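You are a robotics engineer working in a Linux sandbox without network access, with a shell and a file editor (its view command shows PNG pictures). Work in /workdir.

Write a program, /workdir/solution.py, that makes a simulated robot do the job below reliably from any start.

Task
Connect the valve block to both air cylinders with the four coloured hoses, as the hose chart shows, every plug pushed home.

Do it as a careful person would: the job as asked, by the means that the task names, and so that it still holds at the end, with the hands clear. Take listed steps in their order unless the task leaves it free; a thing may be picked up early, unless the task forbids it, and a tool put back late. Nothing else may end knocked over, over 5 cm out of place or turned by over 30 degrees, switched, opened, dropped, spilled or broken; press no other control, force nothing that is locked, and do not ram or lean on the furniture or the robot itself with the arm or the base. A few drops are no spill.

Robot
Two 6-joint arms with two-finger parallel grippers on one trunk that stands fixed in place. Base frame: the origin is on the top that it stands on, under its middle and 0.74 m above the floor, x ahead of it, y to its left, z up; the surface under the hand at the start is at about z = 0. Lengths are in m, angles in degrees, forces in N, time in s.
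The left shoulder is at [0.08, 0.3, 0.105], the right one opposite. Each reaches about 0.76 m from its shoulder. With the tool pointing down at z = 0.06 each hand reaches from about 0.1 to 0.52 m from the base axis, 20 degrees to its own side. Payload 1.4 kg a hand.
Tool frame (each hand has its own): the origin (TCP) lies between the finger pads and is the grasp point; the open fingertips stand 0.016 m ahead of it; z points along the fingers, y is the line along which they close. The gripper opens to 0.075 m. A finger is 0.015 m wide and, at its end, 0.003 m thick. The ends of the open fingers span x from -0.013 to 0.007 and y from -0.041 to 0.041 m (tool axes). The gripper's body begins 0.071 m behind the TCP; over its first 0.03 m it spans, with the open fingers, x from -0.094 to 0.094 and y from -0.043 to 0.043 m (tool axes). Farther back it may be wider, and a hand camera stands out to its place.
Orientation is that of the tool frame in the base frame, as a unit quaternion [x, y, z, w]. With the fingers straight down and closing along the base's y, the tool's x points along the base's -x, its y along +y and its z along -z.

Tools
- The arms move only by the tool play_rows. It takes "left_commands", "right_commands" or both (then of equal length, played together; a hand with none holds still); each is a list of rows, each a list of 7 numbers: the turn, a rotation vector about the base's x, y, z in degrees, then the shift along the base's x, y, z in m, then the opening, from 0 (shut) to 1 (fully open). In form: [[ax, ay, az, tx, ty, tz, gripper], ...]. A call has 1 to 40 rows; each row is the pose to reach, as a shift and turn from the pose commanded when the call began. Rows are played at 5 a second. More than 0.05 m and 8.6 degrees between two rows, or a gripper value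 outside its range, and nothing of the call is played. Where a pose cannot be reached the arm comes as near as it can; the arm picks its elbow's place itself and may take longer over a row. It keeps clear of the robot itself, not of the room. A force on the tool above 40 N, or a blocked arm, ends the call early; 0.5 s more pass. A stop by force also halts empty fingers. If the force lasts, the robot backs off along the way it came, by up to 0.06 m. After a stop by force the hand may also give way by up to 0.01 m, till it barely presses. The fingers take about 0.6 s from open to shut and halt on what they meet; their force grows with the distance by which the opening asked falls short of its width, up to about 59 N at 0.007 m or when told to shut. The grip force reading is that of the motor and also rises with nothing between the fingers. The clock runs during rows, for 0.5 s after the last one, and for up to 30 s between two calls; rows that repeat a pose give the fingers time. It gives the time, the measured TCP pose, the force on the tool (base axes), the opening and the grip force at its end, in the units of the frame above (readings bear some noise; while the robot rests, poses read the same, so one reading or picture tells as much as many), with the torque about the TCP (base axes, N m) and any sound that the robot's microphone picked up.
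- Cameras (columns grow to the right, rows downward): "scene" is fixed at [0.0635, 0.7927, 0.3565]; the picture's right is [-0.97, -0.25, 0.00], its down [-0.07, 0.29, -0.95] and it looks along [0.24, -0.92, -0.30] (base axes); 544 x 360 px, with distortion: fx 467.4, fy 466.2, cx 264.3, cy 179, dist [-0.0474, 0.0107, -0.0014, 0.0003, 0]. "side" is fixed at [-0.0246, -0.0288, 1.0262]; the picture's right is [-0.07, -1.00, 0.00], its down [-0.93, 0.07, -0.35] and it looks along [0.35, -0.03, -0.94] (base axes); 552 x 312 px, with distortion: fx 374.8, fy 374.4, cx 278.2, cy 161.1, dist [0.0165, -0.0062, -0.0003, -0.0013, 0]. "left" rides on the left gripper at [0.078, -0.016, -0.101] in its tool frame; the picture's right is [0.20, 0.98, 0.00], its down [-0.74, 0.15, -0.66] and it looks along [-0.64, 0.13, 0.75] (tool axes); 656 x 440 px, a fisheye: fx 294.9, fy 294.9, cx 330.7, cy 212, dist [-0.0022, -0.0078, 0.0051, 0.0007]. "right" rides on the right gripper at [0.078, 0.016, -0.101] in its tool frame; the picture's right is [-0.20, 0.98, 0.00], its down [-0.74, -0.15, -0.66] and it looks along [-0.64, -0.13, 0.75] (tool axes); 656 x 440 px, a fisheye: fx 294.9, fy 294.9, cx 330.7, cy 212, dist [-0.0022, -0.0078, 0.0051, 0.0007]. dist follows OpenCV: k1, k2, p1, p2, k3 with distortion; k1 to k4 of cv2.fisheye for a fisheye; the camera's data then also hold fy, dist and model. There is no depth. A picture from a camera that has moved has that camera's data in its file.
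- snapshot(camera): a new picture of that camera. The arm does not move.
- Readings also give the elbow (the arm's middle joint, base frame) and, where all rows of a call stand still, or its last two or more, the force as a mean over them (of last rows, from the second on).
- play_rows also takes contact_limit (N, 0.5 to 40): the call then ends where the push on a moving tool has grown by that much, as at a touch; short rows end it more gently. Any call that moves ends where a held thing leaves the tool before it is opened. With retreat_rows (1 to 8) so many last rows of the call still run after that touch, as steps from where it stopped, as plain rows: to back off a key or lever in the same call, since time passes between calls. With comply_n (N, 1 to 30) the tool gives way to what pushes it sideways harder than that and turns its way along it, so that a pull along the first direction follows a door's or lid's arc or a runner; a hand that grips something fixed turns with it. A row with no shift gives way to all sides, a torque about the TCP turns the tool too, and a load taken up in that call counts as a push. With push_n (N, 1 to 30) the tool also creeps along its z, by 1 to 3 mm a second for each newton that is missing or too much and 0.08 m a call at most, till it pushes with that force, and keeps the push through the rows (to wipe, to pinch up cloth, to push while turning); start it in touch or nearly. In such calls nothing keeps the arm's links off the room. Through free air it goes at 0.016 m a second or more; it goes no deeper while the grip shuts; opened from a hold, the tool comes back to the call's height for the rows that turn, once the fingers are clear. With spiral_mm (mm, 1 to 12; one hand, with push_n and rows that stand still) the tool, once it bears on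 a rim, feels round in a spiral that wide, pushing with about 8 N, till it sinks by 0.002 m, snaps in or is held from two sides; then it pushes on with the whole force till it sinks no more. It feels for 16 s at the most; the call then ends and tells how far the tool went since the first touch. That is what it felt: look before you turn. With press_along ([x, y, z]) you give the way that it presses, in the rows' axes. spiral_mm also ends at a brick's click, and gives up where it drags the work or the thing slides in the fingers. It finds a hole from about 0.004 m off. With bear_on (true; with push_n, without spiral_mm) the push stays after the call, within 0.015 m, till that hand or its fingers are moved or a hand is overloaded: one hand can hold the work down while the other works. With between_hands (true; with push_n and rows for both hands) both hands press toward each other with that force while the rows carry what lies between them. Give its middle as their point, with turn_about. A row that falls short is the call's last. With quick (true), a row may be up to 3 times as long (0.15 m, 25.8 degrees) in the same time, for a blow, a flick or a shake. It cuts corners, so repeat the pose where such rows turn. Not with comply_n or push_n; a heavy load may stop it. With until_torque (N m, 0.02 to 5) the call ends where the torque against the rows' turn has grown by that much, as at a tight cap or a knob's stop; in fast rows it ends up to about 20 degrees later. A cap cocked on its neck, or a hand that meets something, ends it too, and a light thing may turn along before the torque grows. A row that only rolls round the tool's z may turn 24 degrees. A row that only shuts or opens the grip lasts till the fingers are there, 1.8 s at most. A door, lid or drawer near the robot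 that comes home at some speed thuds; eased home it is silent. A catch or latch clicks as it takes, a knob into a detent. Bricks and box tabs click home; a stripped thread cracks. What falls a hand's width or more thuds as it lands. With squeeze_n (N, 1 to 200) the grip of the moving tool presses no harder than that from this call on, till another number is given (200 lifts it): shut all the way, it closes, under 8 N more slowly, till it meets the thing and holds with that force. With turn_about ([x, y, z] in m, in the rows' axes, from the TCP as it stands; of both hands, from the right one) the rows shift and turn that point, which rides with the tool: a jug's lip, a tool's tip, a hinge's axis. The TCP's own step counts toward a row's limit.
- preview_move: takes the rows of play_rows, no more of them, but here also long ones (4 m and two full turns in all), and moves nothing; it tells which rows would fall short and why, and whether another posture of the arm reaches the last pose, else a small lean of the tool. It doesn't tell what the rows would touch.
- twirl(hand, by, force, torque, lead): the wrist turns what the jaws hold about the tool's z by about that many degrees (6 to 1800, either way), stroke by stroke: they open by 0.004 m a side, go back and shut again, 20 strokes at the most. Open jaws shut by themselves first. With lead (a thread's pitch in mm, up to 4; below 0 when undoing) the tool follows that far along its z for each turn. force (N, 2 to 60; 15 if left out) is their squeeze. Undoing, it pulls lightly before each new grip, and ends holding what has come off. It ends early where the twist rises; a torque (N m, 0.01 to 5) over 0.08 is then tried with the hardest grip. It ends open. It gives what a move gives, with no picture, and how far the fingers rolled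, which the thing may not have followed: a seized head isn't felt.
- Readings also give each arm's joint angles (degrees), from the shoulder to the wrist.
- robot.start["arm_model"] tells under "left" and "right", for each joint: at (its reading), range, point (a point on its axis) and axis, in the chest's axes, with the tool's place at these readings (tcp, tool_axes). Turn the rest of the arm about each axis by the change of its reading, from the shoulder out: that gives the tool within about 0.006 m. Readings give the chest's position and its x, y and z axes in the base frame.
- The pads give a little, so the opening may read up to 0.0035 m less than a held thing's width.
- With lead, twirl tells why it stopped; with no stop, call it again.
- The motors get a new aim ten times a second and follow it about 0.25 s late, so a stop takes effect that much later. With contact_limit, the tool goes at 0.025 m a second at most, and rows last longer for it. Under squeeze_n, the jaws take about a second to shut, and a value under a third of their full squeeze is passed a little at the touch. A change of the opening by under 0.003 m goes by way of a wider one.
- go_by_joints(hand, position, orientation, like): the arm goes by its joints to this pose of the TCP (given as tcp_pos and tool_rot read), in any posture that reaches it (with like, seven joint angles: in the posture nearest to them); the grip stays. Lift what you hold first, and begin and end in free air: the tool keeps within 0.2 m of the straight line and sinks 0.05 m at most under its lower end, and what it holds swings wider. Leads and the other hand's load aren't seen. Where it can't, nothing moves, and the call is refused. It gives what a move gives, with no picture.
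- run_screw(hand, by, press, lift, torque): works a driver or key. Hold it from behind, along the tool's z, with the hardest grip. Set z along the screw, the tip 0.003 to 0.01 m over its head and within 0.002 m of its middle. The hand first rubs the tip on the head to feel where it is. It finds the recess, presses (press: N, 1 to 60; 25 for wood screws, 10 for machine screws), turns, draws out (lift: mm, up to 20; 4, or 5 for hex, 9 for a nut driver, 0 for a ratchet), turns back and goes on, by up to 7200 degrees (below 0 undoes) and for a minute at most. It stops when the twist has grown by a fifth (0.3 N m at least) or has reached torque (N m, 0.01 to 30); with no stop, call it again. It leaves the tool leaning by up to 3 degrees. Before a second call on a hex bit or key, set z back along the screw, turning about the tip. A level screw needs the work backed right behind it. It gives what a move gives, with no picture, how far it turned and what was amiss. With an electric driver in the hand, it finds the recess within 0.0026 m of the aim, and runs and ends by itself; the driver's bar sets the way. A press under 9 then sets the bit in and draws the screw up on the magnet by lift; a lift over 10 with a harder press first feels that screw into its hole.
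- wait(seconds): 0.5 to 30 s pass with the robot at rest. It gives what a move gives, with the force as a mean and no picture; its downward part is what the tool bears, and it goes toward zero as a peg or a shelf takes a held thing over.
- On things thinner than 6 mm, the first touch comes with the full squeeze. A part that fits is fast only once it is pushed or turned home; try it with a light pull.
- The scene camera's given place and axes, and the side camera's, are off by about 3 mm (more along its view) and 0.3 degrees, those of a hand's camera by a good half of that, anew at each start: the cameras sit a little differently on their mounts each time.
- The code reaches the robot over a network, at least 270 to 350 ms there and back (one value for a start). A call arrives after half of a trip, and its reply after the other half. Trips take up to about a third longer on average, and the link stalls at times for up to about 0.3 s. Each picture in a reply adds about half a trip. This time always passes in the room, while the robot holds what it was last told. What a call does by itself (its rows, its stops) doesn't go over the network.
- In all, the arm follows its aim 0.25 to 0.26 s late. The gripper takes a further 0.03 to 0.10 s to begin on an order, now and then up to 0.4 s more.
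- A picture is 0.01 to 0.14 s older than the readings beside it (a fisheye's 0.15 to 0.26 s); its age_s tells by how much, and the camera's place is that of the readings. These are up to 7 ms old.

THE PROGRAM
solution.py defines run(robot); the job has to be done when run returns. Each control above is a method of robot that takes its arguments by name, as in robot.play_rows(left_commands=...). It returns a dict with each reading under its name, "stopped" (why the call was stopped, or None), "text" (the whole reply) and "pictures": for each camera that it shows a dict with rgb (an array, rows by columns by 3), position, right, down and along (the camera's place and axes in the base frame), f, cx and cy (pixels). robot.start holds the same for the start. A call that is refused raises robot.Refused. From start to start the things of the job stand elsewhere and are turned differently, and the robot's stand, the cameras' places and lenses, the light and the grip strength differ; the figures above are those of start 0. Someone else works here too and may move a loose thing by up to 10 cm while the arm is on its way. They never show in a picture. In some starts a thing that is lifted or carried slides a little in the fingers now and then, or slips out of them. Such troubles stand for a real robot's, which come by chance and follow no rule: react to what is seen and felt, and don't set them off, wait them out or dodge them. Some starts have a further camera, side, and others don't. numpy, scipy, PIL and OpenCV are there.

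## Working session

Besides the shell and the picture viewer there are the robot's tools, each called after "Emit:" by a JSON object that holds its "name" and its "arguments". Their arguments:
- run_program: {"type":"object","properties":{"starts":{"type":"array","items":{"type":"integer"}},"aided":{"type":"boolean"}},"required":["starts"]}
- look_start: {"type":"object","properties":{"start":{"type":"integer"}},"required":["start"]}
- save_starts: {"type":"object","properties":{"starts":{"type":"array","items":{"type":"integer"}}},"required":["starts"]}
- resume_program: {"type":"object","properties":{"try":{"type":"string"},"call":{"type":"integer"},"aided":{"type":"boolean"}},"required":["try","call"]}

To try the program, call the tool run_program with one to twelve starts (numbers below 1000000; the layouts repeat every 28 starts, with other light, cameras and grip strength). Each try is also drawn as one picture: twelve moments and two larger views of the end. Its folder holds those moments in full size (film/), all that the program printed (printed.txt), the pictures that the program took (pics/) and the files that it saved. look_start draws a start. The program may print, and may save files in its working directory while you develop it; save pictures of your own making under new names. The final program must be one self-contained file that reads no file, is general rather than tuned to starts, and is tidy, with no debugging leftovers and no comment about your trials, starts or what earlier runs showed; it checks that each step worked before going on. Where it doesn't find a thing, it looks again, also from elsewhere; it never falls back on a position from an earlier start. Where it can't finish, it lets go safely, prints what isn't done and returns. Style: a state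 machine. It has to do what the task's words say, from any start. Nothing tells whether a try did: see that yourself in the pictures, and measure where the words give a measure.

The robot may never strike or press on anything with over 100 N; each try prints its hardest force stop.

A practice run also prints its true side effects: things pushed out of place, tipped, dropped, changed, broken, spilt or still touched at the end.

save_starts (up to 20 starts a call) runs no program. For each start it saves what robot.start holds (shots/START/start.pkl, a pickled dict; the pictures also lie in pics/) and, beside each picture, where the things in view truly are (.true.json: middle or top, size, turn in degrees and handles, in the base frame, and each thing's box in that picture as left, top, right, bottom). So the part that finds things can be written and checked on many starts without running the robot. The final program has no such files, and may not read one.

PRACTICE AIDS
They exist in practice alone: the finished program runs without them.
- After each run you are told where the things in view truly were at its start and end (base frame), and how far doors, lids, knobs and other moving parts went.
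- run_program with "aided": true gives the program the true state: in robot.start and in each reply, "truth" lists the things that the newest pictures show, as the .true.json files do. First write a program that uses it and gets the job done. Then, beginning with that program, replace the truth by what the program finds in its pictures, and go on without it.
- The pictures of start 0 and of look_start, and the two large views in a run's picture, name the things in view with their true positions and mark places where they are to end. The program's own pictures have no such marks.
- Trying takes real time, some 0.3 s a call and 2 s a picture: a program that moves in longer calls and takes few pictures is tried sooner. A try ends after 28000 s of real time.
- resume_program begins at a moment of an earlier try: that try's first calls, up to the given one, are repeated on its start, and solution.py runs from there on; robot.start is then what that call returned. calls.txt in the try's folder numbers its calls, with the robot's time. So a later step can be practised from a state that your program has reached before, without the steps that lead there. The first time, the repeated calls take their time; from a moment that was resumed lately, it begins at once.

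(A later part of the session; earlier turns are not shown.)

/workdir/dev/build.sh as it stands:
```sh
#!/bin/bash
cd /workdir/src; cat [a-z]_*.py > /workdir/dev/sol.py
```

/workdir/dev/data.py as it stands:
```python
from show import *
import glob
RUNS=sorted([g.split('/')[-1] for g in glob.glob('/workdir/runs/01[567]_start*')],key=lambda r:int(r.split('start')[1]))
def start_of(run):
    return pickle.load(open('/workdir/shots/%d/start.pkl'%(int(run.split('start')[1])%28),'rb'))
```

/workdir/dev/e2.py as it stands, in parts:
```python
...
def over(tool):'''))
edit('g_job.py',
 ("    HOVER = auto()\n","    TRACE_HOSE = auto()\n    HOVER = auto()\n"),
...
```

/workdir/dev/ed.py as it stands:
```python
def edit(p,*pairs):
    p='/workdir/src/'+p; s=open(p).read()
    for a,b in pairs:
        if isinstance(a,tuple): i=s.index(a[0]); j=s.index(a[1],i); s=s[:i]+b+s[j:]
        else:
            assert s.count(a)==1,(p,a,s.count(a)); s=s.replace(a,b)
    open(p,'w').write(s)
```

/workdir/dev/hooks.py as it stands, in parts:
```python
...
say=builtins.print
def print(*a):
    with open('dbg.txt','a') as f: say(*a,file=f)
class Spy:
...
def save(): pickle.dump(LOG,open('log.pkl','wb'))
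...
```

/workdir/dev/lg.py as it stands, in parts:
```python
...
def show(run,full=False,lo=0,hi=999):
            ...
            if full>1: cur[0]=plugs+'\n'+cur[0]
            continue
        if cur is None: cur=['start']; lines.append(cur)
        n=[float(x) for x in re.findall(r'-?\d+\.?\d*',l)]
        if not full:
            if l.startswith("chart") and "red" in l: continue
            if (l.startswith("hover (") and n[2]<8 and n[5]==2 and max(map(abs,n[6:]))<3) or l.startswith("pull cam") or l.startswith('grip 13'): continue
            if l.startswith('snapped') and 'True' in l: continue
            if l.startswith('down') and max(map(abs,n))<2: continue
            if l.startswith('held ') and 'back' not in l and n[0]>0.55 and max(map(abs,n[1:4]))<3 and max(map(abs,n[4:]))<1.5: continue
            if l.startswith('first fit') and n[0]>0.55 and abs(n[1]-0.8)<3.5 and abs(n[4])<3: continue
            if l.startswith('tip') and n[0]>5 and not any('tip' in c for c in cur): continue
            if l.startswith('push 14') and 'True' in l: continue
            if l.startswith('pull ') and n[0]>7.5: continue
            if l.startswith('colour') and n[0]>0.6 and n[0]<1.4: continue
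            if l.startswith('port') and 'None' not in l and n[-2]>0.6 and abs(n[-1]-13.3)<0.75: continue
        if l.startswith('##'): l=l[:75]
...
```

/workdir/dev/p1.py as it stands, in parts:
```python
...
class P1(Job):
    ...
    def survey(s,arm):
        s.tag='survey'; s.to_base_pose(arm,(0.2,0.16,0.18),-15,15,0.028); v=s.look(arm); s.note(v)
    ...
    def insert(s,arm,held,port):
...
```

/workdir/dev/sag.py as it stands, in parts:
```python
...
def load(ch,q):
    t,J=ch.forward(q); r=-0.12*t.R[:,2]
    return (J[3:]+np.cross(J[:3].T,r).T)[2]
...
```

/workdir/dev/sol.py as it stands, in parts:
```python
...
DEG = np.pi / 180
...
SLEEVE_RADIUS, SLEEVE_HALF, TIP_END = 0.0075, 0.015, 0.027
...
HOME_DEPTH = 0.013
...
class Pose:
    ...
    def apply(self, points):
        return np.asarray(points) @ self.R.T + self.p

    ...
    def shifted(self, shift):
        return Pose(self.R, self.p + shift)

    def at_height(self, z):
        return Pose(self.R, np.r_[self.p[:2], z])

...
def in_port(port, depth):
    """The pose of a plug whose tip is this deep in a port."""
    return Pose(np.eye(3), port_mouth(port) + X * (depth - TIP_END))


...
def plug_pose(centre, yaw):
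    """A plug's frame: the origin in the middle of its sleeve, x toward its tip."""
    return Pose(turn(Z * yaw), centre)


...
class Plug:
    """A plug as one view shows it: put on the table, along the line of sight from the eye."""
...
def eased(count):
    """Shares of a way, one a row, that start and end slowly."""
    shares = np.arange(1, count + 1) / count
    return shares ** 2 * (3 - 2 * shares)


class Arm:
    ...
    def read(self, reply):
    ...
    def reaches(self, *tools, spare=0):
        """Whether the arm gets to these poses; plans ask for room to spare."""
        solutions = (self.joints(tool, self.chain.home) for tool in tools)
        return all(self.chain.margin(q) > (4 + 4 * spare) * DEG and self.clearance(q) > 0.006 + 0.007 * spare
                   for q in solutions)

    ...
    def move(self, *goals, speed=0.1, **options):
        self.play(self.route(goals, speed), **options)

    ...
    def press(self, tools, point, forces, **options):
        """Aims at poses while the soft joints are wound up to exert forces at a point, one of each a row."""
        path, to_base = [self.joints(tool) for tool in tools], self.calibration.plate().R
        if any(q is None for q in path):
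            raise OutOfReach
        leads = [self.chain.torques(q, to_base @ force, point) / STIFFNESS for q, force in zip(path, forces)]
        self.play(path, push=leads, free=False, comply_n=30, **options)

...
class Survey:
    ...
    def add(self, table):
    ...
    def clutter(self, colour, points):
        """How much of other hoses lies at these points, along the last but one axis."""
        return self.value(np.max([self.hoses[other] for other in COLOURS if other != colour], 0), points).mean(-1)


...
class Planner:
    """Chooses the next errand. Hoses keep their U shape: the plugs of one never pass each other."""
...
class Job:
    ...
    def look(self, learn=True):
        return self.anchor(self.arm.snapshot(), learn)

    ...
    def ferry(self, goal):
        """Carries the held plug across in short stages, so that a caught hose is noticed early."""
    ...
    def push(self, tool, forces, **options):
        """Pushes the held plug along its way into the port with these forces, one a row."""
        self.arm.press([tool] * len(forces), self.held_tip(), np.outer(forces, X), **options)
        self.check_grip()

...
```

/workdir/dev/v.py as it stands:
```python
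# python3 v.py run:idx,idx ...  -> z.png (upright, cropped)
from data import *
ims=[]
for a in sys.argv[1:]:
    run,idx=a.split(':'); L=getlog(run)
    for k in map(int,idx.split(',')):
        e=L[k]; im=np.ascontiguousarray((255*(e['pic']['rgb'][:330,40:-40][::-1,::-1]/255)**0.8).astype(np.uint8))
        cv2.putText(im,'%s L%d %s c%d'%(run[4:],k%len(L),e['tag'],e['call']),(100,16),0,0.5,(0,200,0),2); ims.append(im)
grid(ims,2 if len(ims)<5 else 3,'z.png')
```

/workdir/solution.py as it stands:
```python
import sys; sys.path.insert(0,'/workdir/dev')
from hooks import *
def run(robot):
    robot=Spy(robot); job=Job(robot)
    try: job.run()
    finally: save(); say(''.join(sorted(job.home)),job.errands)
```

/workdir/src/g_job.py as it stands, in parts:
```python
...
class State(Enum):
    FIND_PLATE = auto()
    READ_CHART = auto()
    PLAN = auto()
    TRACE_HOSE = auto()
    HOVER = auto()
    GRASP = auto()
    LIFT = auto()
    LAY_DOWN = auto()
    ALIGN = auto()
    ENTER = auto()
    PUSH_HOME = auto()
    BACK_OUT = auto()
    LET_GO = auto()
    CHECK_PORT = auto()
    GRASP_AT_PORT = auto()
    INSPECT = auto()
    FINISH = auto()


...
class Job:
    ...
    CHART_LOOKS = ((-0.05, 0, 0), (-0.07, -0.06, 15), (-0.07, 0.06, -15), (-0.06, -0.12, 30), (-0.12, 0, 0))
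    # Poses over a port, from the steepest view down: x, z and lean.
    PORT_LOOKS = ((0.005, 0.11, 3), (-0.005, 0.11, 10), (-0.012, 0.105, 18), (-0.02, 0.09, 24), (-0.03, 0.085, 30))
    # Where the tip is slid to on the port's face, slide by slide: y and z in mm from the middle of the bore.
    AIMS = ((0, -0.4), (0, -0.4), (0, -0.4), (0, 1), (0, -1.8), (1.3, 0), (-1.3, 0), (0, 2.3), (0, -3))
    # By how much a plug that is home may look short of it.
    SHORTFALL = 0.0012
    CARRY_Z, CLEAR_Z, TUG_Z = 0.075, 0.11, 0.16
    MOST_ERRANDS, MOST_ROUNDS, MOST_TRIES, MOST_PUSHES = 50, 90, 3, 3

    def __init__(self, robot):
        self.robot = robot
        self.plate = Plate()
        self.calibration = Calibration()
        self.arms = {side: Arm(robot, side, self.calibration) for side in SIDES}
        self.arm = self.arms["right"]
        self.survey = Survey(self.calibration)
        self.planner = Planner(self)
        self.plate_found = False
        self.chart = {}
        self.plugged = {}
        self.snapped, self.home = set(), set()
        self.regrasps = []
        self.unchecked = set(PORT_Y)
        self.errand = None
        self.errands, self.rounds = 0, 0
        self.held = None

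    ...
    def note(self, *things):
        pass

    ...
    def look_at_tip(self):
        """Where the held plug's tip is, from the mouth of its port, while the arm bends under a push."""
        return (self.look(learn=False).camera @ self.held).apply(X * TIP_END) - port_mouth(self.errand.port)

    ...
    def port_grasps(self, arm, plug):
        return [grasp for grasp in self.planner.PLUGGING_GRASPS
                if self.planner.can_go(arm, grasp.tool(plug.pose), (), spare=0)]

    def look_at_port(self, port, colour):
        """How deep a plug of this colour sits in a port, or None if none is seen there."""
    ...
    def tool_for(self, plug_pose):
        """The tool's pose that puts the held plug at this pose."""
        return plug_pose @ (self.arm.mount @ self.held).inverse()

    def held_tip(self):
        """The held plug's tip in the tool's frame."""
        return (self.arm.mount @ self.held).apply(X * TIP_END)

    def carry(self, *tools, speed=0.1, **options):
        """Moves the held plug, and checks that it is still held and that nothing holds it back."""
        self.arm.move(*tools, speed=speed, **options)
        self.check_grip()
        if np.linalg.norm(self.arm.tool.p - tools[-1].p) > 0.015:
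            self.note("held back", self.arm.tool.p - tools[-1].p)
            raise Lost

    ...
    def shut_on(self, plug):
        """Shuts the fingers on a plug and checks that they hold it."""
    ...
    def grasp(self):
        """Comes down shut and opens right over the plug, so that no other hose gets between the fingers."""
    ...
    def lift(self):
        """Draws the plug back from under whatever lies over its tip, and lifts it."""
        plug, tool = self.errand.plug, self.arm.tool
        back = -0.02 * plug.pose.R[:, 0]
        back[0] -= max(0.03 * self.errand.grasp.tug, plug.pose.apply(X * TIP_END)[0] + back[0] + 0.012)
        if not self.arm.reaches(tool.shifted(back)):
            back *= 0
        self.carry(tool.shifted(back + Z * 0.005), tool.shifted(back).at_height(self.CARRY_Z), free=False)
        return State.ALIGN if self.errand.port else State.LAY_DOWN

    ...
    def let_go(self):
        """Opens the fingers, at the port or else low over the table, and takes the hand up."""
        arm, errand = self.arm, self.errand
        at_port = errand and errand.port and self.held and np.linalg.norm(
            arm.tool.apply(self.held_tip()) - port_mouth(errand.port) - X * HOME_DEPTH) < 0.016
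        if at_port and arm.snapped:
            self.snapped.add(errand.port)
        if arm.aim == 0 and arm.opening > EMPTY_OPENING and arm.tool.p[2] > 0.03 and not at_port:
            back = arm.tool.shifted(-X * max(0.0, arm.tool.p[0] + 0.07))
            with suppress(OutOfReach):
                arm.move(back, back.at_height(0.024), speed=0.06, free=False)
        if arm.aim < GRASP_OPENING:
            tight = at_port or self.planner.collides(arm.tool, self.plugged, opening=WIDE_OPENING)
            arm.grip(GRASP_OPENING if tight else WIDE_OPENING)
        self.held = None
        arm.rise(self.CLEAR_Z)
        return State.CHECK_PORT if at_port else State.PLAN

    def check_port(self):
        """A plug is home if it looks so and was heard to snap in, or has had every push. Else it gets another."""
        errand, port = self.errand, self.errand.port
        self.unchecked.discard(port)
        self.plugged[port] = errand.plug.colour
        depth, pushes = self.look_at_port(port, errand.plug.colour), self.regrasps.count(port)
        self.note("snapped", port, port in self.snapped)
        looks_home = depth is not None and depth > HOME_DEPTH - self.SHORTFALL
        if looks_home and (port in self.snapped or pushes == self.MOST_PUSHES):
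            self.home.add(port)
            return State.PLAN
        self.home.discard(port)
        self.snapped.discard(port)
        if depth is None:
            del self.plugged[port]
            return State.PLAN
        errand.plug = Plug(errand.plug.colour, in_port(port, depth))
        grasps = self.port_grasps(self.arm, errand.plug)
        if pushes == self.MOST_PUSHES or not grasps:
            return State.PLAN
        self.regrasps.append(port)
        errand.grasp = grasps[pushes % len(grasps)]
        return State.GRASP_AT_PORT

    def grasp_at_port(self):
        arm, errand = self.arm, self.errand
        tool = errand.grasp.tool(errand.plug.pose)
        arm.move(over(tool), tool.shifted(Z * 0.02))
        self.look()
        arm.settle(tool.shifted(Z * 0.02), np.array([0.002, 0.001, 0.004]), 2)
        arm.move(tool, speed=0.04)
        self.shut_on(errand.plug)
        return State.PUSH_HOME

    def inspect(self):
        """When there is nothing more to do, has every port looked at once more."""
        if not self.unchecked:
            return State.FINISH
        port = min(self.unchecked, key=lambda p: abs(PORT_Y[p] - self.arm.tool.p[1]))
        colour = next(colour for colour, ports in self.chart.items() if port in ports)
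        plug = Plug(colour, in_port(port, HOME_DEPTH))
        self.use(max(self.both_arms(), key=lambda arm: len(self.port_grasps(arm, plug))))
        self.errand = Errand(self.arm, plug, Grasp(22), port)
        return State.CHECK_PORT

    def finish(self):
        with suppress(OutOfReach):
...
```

View /workdir/dev/z.png

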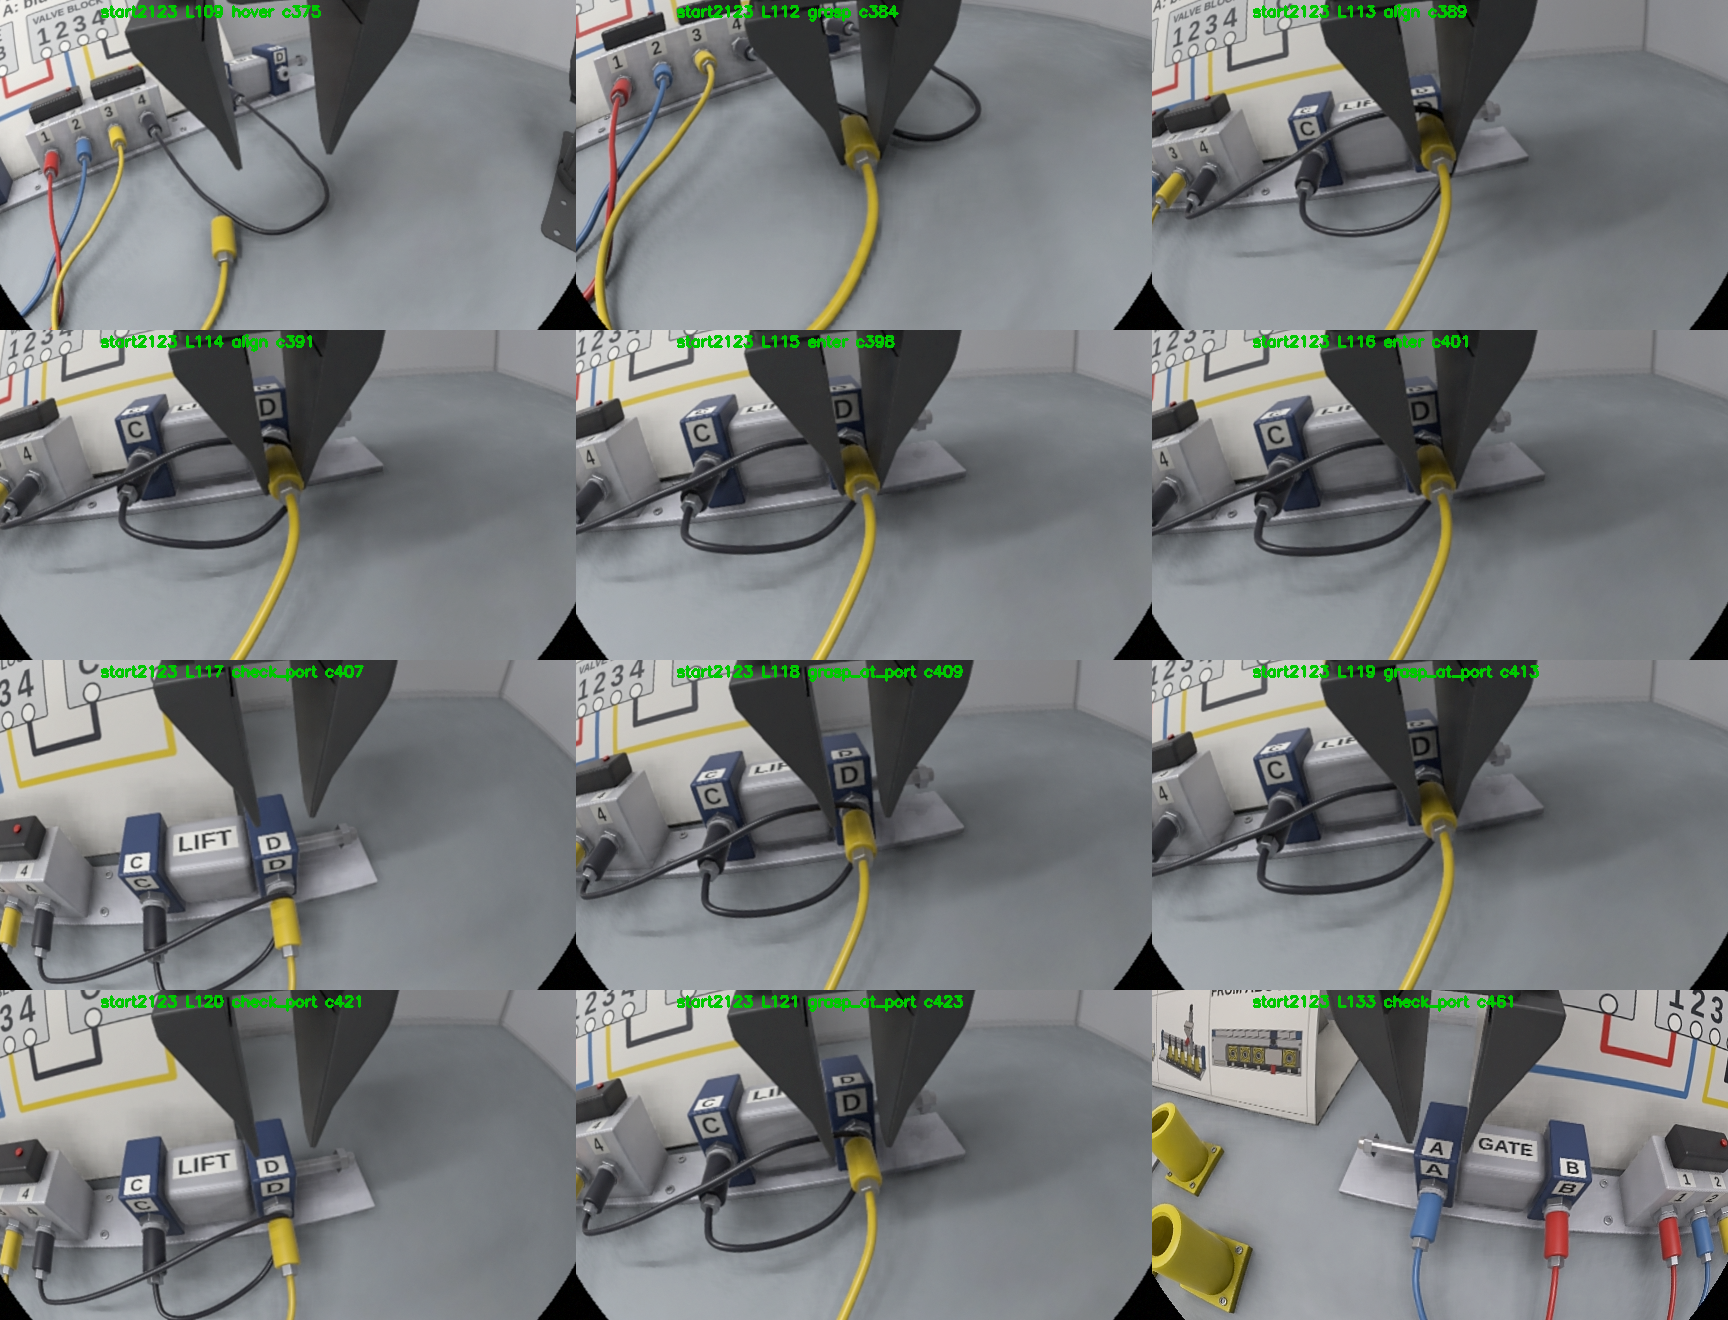

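```bash
cd /workdir/dev; python3 - <<'E'
from ed import edit
edit('g_job.py',
('''    GRASP_AT_PORT = auto()
''','''    GRASP_AT_PORT = auto()
    PULL_OUT = auto()
'''),
('MOST_ERRANDS, MOST_ROUNDS, MOST_TRIES, MOST_PUSHES = 50, 90, 3, 3','MOST_ERRANDS, MOST_ROUNDS, MOST_TRIES, MOST_REGRASPS = 50, 90, 3, 8'),
('self.snapped, self.home = set(), set()','self.fast, self.home = set(), set()'),
('self.snapped.add(errand.port)','self.fast.add(errand.port)'),
(('''        """Draws the plug back from under''','''        self.carry(tool.shifted(back + Z * 0.005)'''),
'''        """Draws the plug back from under whatever lies over its tip, farther if a hose is there, and lifts it."""
        plug, tool, tug = self.errand.plug, self.arm.tool, self.errand.grasp.tug
        hooked = self.survey.clutter(plug.colour, plug.pose.apply(Planner.FOOTPRINT + X * TIP_END)) > 0.05 and not tug
        self.note("hooked", bool(hooked))
        near = -0.02 * plug.pose.R[:, 0]
        near[0] -= max(0.03 * tug, plug.pose.apply(X * TIP_END)[0] + near[0] + 0.012)
        far = near - 0.025 * hooked * plug.pose.R[:, 0]
        back = next((way for way in (far, near) if self.arm.reaches(tool.shifted(way))), np.zeros(3))
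'''),
(('''        """A plug is home if it looks so''','    def grasp_at_port'),
'''        """A plug is home if it looks so from above and is known to be fast. Otherwise it is taken again."""
        errand, port = self.errand, self.errand.port
        self.unchecked.discard(port)
        self.plugged[port] = errand.plug.colour
        depth, regrasps = self.look_at_port(port, errand.plug.colour), self.regrasps.count(port)
        self.note("snapped", port, port in self.fast)
        if depth is not None and depth > HOME_DEPTH - self.SHORTFALL and port in self.fast:
            self.home.add(port)
            return State.PLAN
        self.home.discard(port)
        self.fast.discard(port)
        if depth is None:
            del self.plugged[port]
            return State.PLAN
        errand.plug = Plug(errand.plug.colour, in_port(port, depth))
        grasps = self.port_grasps(self.arm, errand.plug)
        if regrasps == self.MOST_REGRASPS or not grasps:
            return State.PLAN
        self.regrasps.append(port)
        errand.grasp = grasps[regrasps % len(grasps)]
        return State.GRASP_AT_PORT

'''),
('''    def grasp_at_port(self):
''','''    def grasp_at_port(self):
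        """Takes a plug that isn't home: twice to push it again, the third time to draw it out."""
'''),
('''        self.shut_on(errand.plug)
        return State.PUSH_HOME
''','''        self.shut_on(errand.plug)
        return State.PUSH_HOME if self.regrasps.count(errand.port) % 3 else State.PULL_OUT

    def pull_out(self):
        """Draws the plug out with a light pull, as a hose may be caught on its tip. If it holds, it is fast."""
        port, start = self.errand.port, self.arm.tool
        self.arm.press([start.shifted(-X * 0.02 * share) for share in eased(10)], self.held_tip(), [-3 * X] * 10)
        self.note("pulled", self.look_at_tip())
        if self.look_at_tip()[0] > 0.004:
            self.fast.add(port)
            return State.PUSH_HOME
        del self.plugged[port]
        self.carry(self.tool_for(in_port(port, -0.05)), speed=0.04, free=False)
        return State.LAY_DOWN
'''))
s=open('lg.py').read()
s=s.replace("""            if l.startswith('down') and""","""            if l.startswith('hooked False'): continue
            if l.startswith('down') and""")
open('lg.py','w').write(s)
E
bash build.sh; python3 final.py
cat > res1.py <<'E'
import sys; sys.path.insert(0,'/workdir/dev')
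from hooks import *
PLUGGED='1234ABC'
def run(robot):
    robot=Spy(robot); job=Job(robot)
    for a in job.arms.values(): a.adrift=True
    try:
        job.plugged={p:c for c,ps in {'red':'1B','blue':'2A','yellow':'3D','black':'4C'}.items() for p in ps if p in PLUGGED}
        job.fast=set('1234ABC')
        job.run()
    finally: save(); say(''.join(sorted(job.home)),job.errands)
E
sed -n '368,376p;403,409p' ../runs/041_start2123/calls.txt; grep -n "measured_mount\|robot.start" ../src/*.py
```

```text
unused ['_', '__init__', '__matmul__', 'align', 'back_out', 'check_port', 'find_plate', 'grasp_at_port', 'hover', 'inspect', 'lay_down', 'let_go', 'lift', 'plan', 'pull_out', 'push_home', 'read_chart', 'trace_hose']
1968 lines; long: []
368 843.1 s play_rows
369 843.5 s snapshot
370 849.9 s play_rows
371 850.2 s snapshot
372 855.1 s play_rows
373 855.4 s snapshot
374 861.7 s play_rows
375 862.0 s snapshot
376 865.2 s play_rows
403 914.6 s play_rows
404 916.4 s play_rows
405 918.7 s play_rows
406 922.1 s play_rows
407 922.4 s snapshot
408 926.3 s play_rows
409 926.6 s snapshot
../src/b_view.py:160:def measured_mount(view):
../src/e_arm.py:108:        self.chain = Chain(robot.start, side)
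../src/e_arm.py:110:        self.read(robot.start)
../src/e_arm.py:111:        picture = robot.start["pictures"][side]
../src/e_arm.py:112:        self.mount = measured_mount(View(picture, self.read_tool.inverse() @ camera_pose(picture), self.opening))
```

Emit:
{"name": "save_starts", "arguments": {"starts": [2123]}}

```text
shots/2123: start.pkl, pics/000_scene.true.json, pics/000_right.true.json, pics/000_left.true.json, pics/000_side.true.json
```

```bash
cd /workdir/dev; cat > res1.py <<'E'
import sys; sys.path.insert(0,'/workdir/dev')
from hooks import *
PLUGGED='1234ABCD'; FAST='1234ABC'; START=2123
def run(robot):
    now=robot.start; robot=Spy(robot); robot.start=pickle.load(open('/workdir/shots/%d/start.pkl'%START,'rb')); job=Job(robot)
    for a in job.arms.values(): a.read(now); a.command=a.read_tool; a.aim=a.opening; a.adrift=True
    try:
        job.plugged={p:c for c,ps in {'red':'1B','blue':'2A','yellow':'3D','black':'4C'}.items() for p in ps if p in PLUGGED}
        job.fast=set(FAST)
        job.run()
    finally: save(); say(''.join(sorted(job.home)),job.errands)
E
cp res1.py ../solution.py
```

```text
(no output)
```

Emit:
{"name": "resume_program", "arguments": {"try": "041_start2123", "call": 407, "aided": true}}

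```text
start 2123: the program ran to its end; ended at 1507 s after 266 calls; force stops 0; side effects: none; picture: runs/043_start2123/film.png
truly, at the start (base frame, m): yellow air hose middle [0.241, 0.221, 0.003]; yellow hose plug middle [0.348, 0.256, 0.008], turned -93.0 degrees; yellow hose plug middle [0.344, 0.176, 0.008], turned -93.0 degrees; blue air hose middle [0.193, 0.056, 0.003]; blue hose plug middle [0.265, 0.143, 0.008], turned -60.0 degrees; blue hose plug middle [0.305, 0.074, 0.008], turned -60.0 degrees; black air hose middle [0.239, -0.029, 0.003]; black hose plug middle [0.35, -0.011, 0.008], turned -102.0 degrees; black hose plug middle [0.334, -0.089, 0.008], turned -102.0 degrees; red air hose middle [0.183, -0.22, 0.003]; red hose plug middle [0.27, -0.149, 0.008], turned -72.0 degrees; red hose plug middle [0.295, -0.224, 0.008], turned -71.0 degrees; small yellow cylinder middle [0.31, 0.385, 0.035], turned -83.0 degrees; small yellow cylinder middle [0.385, 0.475, 0.035], turned -88.0 degrees; small yellow cylinder middle [0.215, 0.385, 0.035], turned -96.0 degrees; small yellow cylinder middle [0.29, 0.475, 0.035], turned -93.0 degrees
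truly, at the end (base frame, m): yellow air hose middle [0.305, -0.111, 0.023]; yellow hose plug middle [0.397, -0.008, 0.036], turned -90.0 degrees; yellow hose plug middle [0.398, -0.215, 0.036], turned -90.0 degrees; blue air hose middle [0.307, 0.13, 0.019]; blue hose plug middle [0.398, 0.235, 0.036], turned -90.0 degrees; blue hose plug middle [0.398, 0.028, 0.036], turned -90.0 degrees; black air hose middle [0.295, -0.089, 0.018]; black hose plug middle [0.398, -0.044, 0.036], turned -90.0 degrees; black hose plug middle [0.398, -0.135, 0.036], turned -90.0 degrees; red air hose middle [0.295, 0.108, 0.018]; red hose plug middle [0.398, 0.155, 0.036], turned -90.0 degrees; red hose plug middle [0.398, 0.064, 0.036], turned -90.0 degrees; small yellow cylinder middle [0.215, 0.385, 0.035], turned -96.0 degrees; small yellow cylinder middle [0.31, 0.385, 0.035], turned -83.0 degrees; small yellow cylinder middle [0.195, 0.475, 0.035], turned -86.0 degrees; small yellow cylinder middle [0.29, 0.475, 0.035], turned -93.0 degrees
1234ABCD 6
```

```bash
cd /workdir/dev; grep -v "  look" ../runs/043_start2123/dbg.txt | cut -c1-130 | head -130
```

```text
  RESYNC True [ 0.2  0.   0.3  0.2  0.  -0. ]
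  RESYNC True [-0.1  0.3  0.1 -0.3  0.2 -0. ]
  LOOK 0 l 202 0.92 [-0.1 -0.1  0.1] [1.8 1.3 1. ]
   chart {'red': ['B', '1'], 'yellow': ['3', 'D'], 'blue': ['A', '2'], 'black': ['4', 'C']}
   port 3 0.99 9.0mm
   snapped 3 True
   grip 13.4mm
   free fit 0.64 0.77 [-9.2, 1.5, 1.3, 0.7, 2.1, 3.6]
   colour 0.92
   first fit 0.77 [-2.3, 0.2, 12.3] 7.8mm
   push 14 15.1mm False
   push 18 16.2mm False
   push 22 17.9mm False
   pull 7.4mm
   port 3 0.98 11.2mm
   snapped 3 False
   grip 13.9mm
   colour 1.00
   first fit 0.73 [-2.6, -0.2, 9.1] 4.5mm
   push 14 17.7mm True
   pull 8.5mm
   port 3 0.98 13.6mm
   snapped 3 True
   port 2 0.98 13.6mm
   snapped 2 True
   port 1 0.36 None
   port 1 28.8mm None
   port 1 35.8mm None
   port 1 21.6mm None
   port 1 26.7mm None
   snapped 1 True
PLUGS B2A3D4C red(-27,143,-11|0.72) {('red', 'blue'): 6, ('yellow', 'black'): 0.6} {'red': [4.3]}
DO left red(-27,143,-11|0.72) 20/55/0 -> ([-120.0, 90.0], 0) call 57 look 18 t 1061 cpu 0.4
   hover ([-24.6, 142.4, 7.5] -9.57 0.61) 2 [0.2, -0.3, 0.0]
   down [-0.9, 0.3, -0.4]
   grip 1.8mm
   hooked True
PLUGS B2A3D4C red(-67,65,19|0.96) {('red', 'blue'): 7.2, ('yellow', 'black'): 2.6, ('red', 'black'): 0.4, ('blue', 'black'): 1} {'
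DO left red(-67,65,19|0.96) 22/6/0 -> 1 call 79 look 24 t 1114 cpu 0.2
   hover ([-68.0, 66.4, 7.5] 20.70 0.78) 2 [0.3, -0.7, 0.0]
   down [0.8, -0.5, 0.0]
   grip 13.6mm
   colour 0.83
   first fit 0.92 [1.9, 0.2, 10.4] -1.8mm
   hooked False
   held 0.91 [-0.1, -0.0, -0.0, -0.1, -0.1, 0.7]
   held 0.88 [-0.1, -0.0, -0.0, -0.1, -0.2, 0.9]
   tip [7.4, 0.7, -0.6]
   push 14 17.7mm True
   pull 10.5mm
   port 1 0.99 13.6mm
   snapped 1 True
   port 2 0.99 13.6mm
   snapped 2 True
   port 3 0.98 13.6mm
   snapped 3 True
   port 4 1.10 13.4mm
   snapped 4 True
   port B 18.7mm None
   port B 25.8mm None
   port B 24.9mm None
   port B 29.3mm None
   port B 18.3mm None
   snapped B True
PLUGS 2A3D4C1 red(-108,123,21|0.91) {('red', 'blue'): 3.3, ('yellow', 'black'): 2.6, ('red', 'black'): 2.2, ('blue', 'black'): 1} 
DO left red(-108,123,21|0.91) 22/6/0 -> B call 128 look 42 t 1214 cpu 0.4
   hover ([-109.5, 124.0, 7.5] 21.44 0.81) 2 [0.4, 0.4, 0.0]
   down [-1.1, 0.5, 0.8]
   grip 13.7mm
   colour 0.82
   first fit 0.81 [1.3, -0.0, 11.1] -0.9mm
   hooked False
   held 0.72 [-0.5, -0.1, -0.1, 0.1, -0.2, -0.2]
   held 0.85 [-0.0, 0.0, -0.0, -0.1, -0.1, 0.5]
   tip [7.0, 0.6, -1.0]
   push 14 17.5mm True
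   pull 10.0mm
   port B 0.98 13.8mm
   snapped B True
   port A 0.33 None
   port A 0.25 None
   port A 0.17 None
   port A 0.20 None
   port A 0.18 None
   snapped A True
PLUGS 23D4C1B blu(-54,189,44|1.00) {('red', 'blue'): 2.1, ('yellow', 'black'): 3.6, ('red', 'black'): 1.3, ('blue', 'black'): 2} {
DO left blu(-54,189,44|1.00) 22/6/0 -> A call 165 look 55 t 1288 cpu 0.3
   hover None
  EXC hover Lost
PLUGS 23D4C1B blu(-20,225,57|1.00) {('red', 'blue'): 2.1, ('yellow', 'black'): 3.6, ('red', 'black'): 1.3, ('blue', 'black'): 2} {
DO left blu(-20,225,57|1.00) 22/6/0 -> A call 172 look 58 t 1304 cpu 0.1
   hover ([-21.2, 224.7, 7.5] 58.45 1.00) 2 [0.3, -0.0, 0.0]
   down [-5.4, 1.4, 3.6]
   grip 13.5mm
   free fit 0.72 0.92 [-1.2, -0.3, -0.1, -0.3, -0.3, 4.2]
   colour 0.85
   first fit 0.92 [-4.5, 0.1, 18.2] 0.4mm
   hooked False
   held 0.66 [0.4, 0.1, 0.0, -0.1, -0.1, 0.5]
   held 0.68 [0.4, 0.0, 0.1, -0.1, -0.1, 0.7]
  LOOK 64 l 98 0.85 [0.2 0.1 0.3] [-2.  -2.5 -0.5]
   tip [7.2, 0.1, -0.9]
   push 14 18.8mm True
   pull 11.8mm
   port A 0.98 13.8mm
   snapped A True
   port B 0.98 13.6mm
   snapped B True
   port 1 0.99 13.4mm
   snapped 1 True
   port 2 0.98 13.6mm
   snapped 2 True
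   port 3 0.98 13.6mm
   snapped 3 True
   port 4 1.06 13.4mm
   snapped 4 True
   port C 1.06 13.4mm
   snapped C True
   port D 20.1mm None
   port D 32.0mm None
   port D 32.9mm None
   port D 10.5mm None
   port D 11.8mm None
   snapped D False
PLUGS 234C1BA yel(-31,-214,-37|0.79) {('red', 'blue'): 2.1, ('yellow', 'black'): 3.6, ('red', 'black'): 1.3, ('blue', 'black'): 0.
DO right yel(-31,-214,-37|0.79) 22/6/0 -> D call 223 look 77 t 1408 cpu 0.2
   hover ([-31.3, -215.6, 7.5] -38.98 0.94) 2 [0.1, -0.8, 0.0]
   down [-0.1, -0.7, -0.9]
   grip 13.4mm
   colour 0.96
```

```bash
cd /workdir/dev; ls -d ../runs/04[2-3]*; python3 v.py 043_start2123:0,1,2,3,4,5,6,7,13; head -8 ../runs/043_start2123/calls.txt; sed -n '405,412p' ../runs/043_start2123/calls.txt
```

```text
../runs/043_start2123
1 4.5 s play_rows
2 9.2 s play_rows
3 9.4 s snapshot
4 17.7 s play_rows
5 17.9 s snapshot
6 23.2 s play_rows
7 23.3 s snapshot
8 30.5 s play_rows
405 908.9 s play_rows
406 912.3 s play_rows
407 912.6 s snapshot
408 917.8 s play_rows
409 923.3 s play_rows
410 923.7 s snapshot
411 935.2 s play_rows
412 935.6 s snapshot
```

View /workdir/dev/z.png

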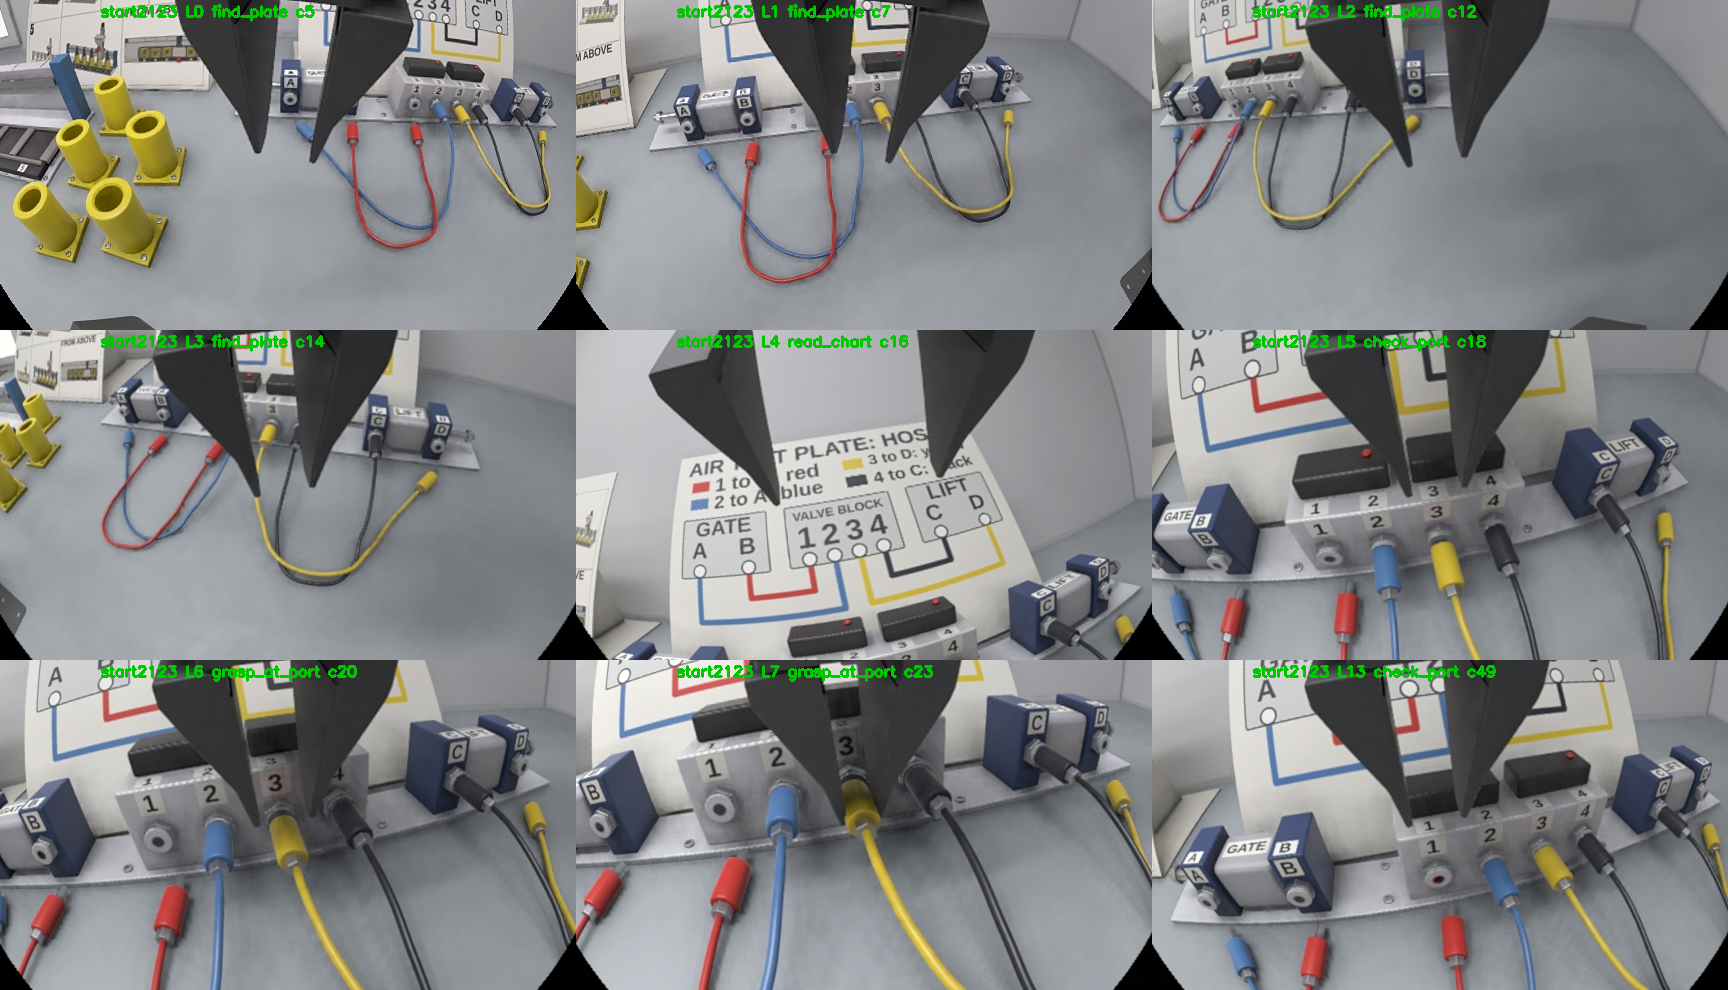

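```bash
cd /workdir/dev; cat > stage.py <<'E'
import sys; sys.path.insert(0,'/workdir/dev')
from hooks import *
class Staged(Job):
    done=set()
    def enter(s):
        r=super().enter()
        if r is State.PUSH_HOME and 'short' not in s.done:
            s.done.add('short'); print('STAGE short'); s.regrasps+=[s.errand.port]*2
            s.push(s.arm.tool,[8,4,0]); return State.LET_GO
        return r
    def push_home(s):
        r=super().push_home()
        if s.arm.snapped and 'unheard' not in s.done and not s.regrasps.count(s.errand.port):
            s.done.add('unheard'); print('STAGE unheard'); s.arm.snapped=False; s.regrasps+=[s.errand.port]*2
        return r
    def lift(s):
        r=super().lift(); e=s.errand
        if e.port=='D' and {'4','C'}<=set(s.plugged):
            for name in ('hook','under'):
                if name not in s.done:
                    s.done.add(name); print('STAGE',name)
                    a,b=(e.grasp.tool(plug_pose([x,y,SLEEVE_RADIUS],-35*DEG)) for x,y in ((-0.158,-0.027),(-0.125,-0.05)))
                    s.ferry(a.at_height(s.CARRY_Z)); s.arm.move(a.shifted(Z*0.001),b.shifted(Z*0.001),speed=0.05,free=False); s.look()
                    if name=='under': return State.LET_GO
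                    s.arm.move(b.at_height(s.CARRY_Z),free=False); s.look()
                    break
        return r
def run(robot):
    robot=Spy(robot); job=Staged(robot)
    try: job.run()
    finally: save(); say(''.join(sorted(job.home)),job.errands)
E
cp stage.py ../solution.py
```

```text
(no output)
```

Emit:
{"name": "run_program", "arguments": {"starts": [2123,9,13], "aided": true}}

```text
start 2123: the program ran to its end; ended at 1285 s after 575 calls; force stops 0; side effects: none; picture: runs/044_start2123/film.png
truly, at the start (base frame, m): yellow air hose middle [0.241, 0.221, 0.003]; yellow hose plug middle [0.348, 0.256, 0.008], turned -93.0 degrees; yellow hose plug middle [0.344, 0.176, 0.008], turned -93.0 degrees; blue air hose middle [0.193, 0.056, 0.003]; blue hose plug middle [0.265, 0.143, 0.008], turned -60.0 degrees; blue hose plug middle [0.305, 0.074, 0.008], turned -60.0 degrees; black air hose middle [0.239, -0.029, 0.003]; black hose plug middle [0.35, -0.011, 0.008], turned -102.0 degrees; black hose plug middle [0.334, -0.089, 0.008], turned -102.0 degrees; red air hose middle [0.183, -0.22, 0.003]; red hose plug middle [0.27, -0.149, 0.008], turned -72.0 degrees; red hose plug middle [0.295, -0.224, 0.008], turned -71.0 degrees; small yellow cylinder middle [0.31, 0.385, 0.035], turned -83.0 degrees; small yellow cylinder middle [0.385, 0.475, 0.035], turned -88.0 degrees; small yellow cylinder middle [0.215, 0.385, 0.035], turned -96.0 degrees; small yellow cylinder middle [0.29, 0.475, 0.035], turned -93.0 degrees
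truly, at the end (base frame, m): yellow air hose middle [0.307, -0.108, 0.018]; yellow hose plug middle [0.398, -0.008, 0.036], turned -90.0 degrees; yellow hose plug middle [0.398, -0.215, 0.036], turned -90.0 degrees; blue air hose middle [0.307, 0.133, 0.019]; blue hose plug middle [0.398, 0.235, 0.036], turned -90.0 degrees; blue hose plug middle [0.398, 0.028, 0.036], turned -90.0 degrees; black air hose middle [0.368, -0.145, 0.038]; black hose plug middle [0.398, -0.044, 0.036], turned -89.0 degrees; black hose plug middle [0.398, -0.135, 0.036], turned -90.0 degrees; red air hose middle [0.294, 0.11, 0.02]; red hose plug middle [0.398, 0.155, 0.036], turned -90.0 degrees; red hose plug middle [0.398, 0.064, 0.036], turned -90.0 degrees; small yellow cylinder middle [0.215, 0.385, 0.035], turned -96.0 degrees; small yellow cylinder middle [0.31, 0.385, 0.035], turned -83.0 degrees; small yellow cylinder middle [0.195, 0.475, 0.035], turned -86.0 degrees; small yellow cylinder middle [0.29, 0.475, 0.035], turned -93.0 degrees
1234ABCD 17

start 9: the program ran to its end; ended at 1502 s after 645 calls; force stops 0; side effects: none; picture: runs/044_start9/film.png
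truly, at the start (base frame, m): yellow air hose middle [0.212, 0.24, 0.003]; yellow hose plug middle [0.315, 0.284, 0.008], turned -88.0 degrees; yellow hose plug middle [0.318, 0.204, 0.008], turned -88.0 degrees; blue air hose middle [0.186, 0.072, 0.003]; blue hose plug middle [0.274, 0.142, 0.008], turned -72.0 degrees; blue hose plug middle [0.299, 0.066, 0.008], turned -72.0 degrees; black air hose middle [0.218, -0.03, 0.003]; black hose plug middle [0.32, 0.018, 0.008], turned -86.0 degrees; black hose plug middle [0.326, -0.062, 0.008], turned -86.0 degrees; red air hose middle [0.252, -0.172, 0.003]; red hose plug middle [0.361, -0.198, 0.008], turned -124.0 degrees; red hose plug middle [0.316, -0.264, 0.008], turned -124.0 degrees; small yellow cylinder middle [0.31, 0.385, 0.035], turned -83.0 degrees; small yellow cylinder middle [0.385, 0.475, 0.035], turned -88.0 degrees; small yellow cylinder middle [0.215, 0.385, 0.035], turned -96.0 degrees; small yellow cylinder middle [0.29, 0.475, 0.035], turned -93.0 degrees
truly, at the end (base frame, m): yellow air hose middle [0.307, -0.11, 0.018]; yellow hose plug middle [0.398, -0.008, 0.036], turned -90.0 degrees; yellow hose plug middle [0.398, -0.215, 0.036], turned -90.0 degrees; blue air hose middle [0.307, 0.132, 0.018]; blue hose plug middle [0.398, 0.235, 0.036], turned -90.0 degrees; blue hose plug middle [0.398, 0.028, 0.036], turned -90.0 degrees; black air hose middle [0.326, -0.14, 0.047]; black hose plug middle [0.398, -0.044, 0.036], turned -90.0 degrees; black hose plug middle [0.398, -0.135, 0.036], turned -90.0 degrees; red air hose middle [0.295, 0.11, 0.018]; red hose plug middle [0.398, 0.155, 0.036], turned -90.0 degrees; red hose plug middle [0.398, 0.064, 0.036], turned -90.0 degrees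; small yellow cylinder middle [0.215, 0.385, 0.035], turned -96.0 degrees; small yellow cylinder middle [0.31, 0.385, 0.035], turned -83.0 degrees; small yellow cylinder middle [0.195, 0.475, 0.035], turned -86.0 degrees; small yellow cylinder middle [0.29, 0.475, 0.035], turned -93.0 degrees
1234ABCD 18

start 13: the program ran to its end; ended at 1253 s after 548 calls; force stops 0; side effects: none; picture: runs/044_start13/film.png
truly, at the start (base frame, m): yellow air hose middle [0.248, 0.23, 0.003]; yellow hose plug middle [0.321, 0.316, 0.008], turned -61.0 degrees; yellow hose plug middle [0.36, 0.246, 0.008], turned -61.0 degrees; blue air hose middle [0.235, 0.074, 0.003]; blue hose plug middle [0.319, 0.15, 0.008], turned -69.0 degrees; blue hose plug middle [0.348, 0.075, 0.008], turned -69.0 degrees; black air hose middle [0.245, -0.106, 0.003]; black hose plug middle [0.333, -0.035, 0.008], turned -72.0 degrees; black hose plug middle [0.358, -0.11, 0.008], turned -71.0 degrees; red air hose middle [0.228, -0.201, 0.003]; red hose plug middle [0.337, -0.172, 0.008], turned -96.0 degrees; red hose plug middle [0.329, -0.251, 0.008], turned -96.0 degrees; small yellow cylinder middle [0.31, 0.385, 0.035], turned -83.0 degrees; small yellow cylinder middle [0.385, 0.475, 0.035], turned -88.0 degrees; small yellow cylinder middle [0.215, 0.385, 0.035], turned -96.0 degrees; small yellow cylinder middle [0.29, 0.475, 0.035], turned -93.0 degrees
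truly, at the end (base frame, m): yellow air hose middle [0.309, -0.105, 0.018]; yellow hose plug middle [0.398, -0.008, 0.036], turned -90.0 degrees; yellow hose plug middle [0.398, -0.215, 0.036], turned -90.0 degrees; blue air hose middle [0.307, 0.132, 0.018]; blue hose plug middle [0.398, 0.235, 0.036], turned -90.0 degrees; blue hose plug middle [0.398, 0.028, 0.036], turned -90.0 degrees; black air hose middle [0.306, -0.123, 0.039]; black hose plug middle [0.398, -0.044, 0.036], turned -89.0 degrees; black hose plug middle [0.398, -0.135, 0.036], turned -90.0 degrees; red air hose middle [0.295, 0.109, 0.018]; red hose plug middle [0.398, 0.155, 0.036], turned -90.0 degrees; red hose plug middle [0.398, 0.064, 0.036], turned -90.0 degrees; small yellow cylinder middle [0.215, 0.385, 0.035], turned -96.0 degrees; small yellow cylinder middle [0.31, 0.385, 0.035], turned -83.0 degrees; small yellow cylinder middle [0.195, 0.475, 0.035], turned -86.0 degrees; small yellow cylinder middle [0.29, 0.475, 0.035], turned -93.0 degrees
1234ABCD 17
```

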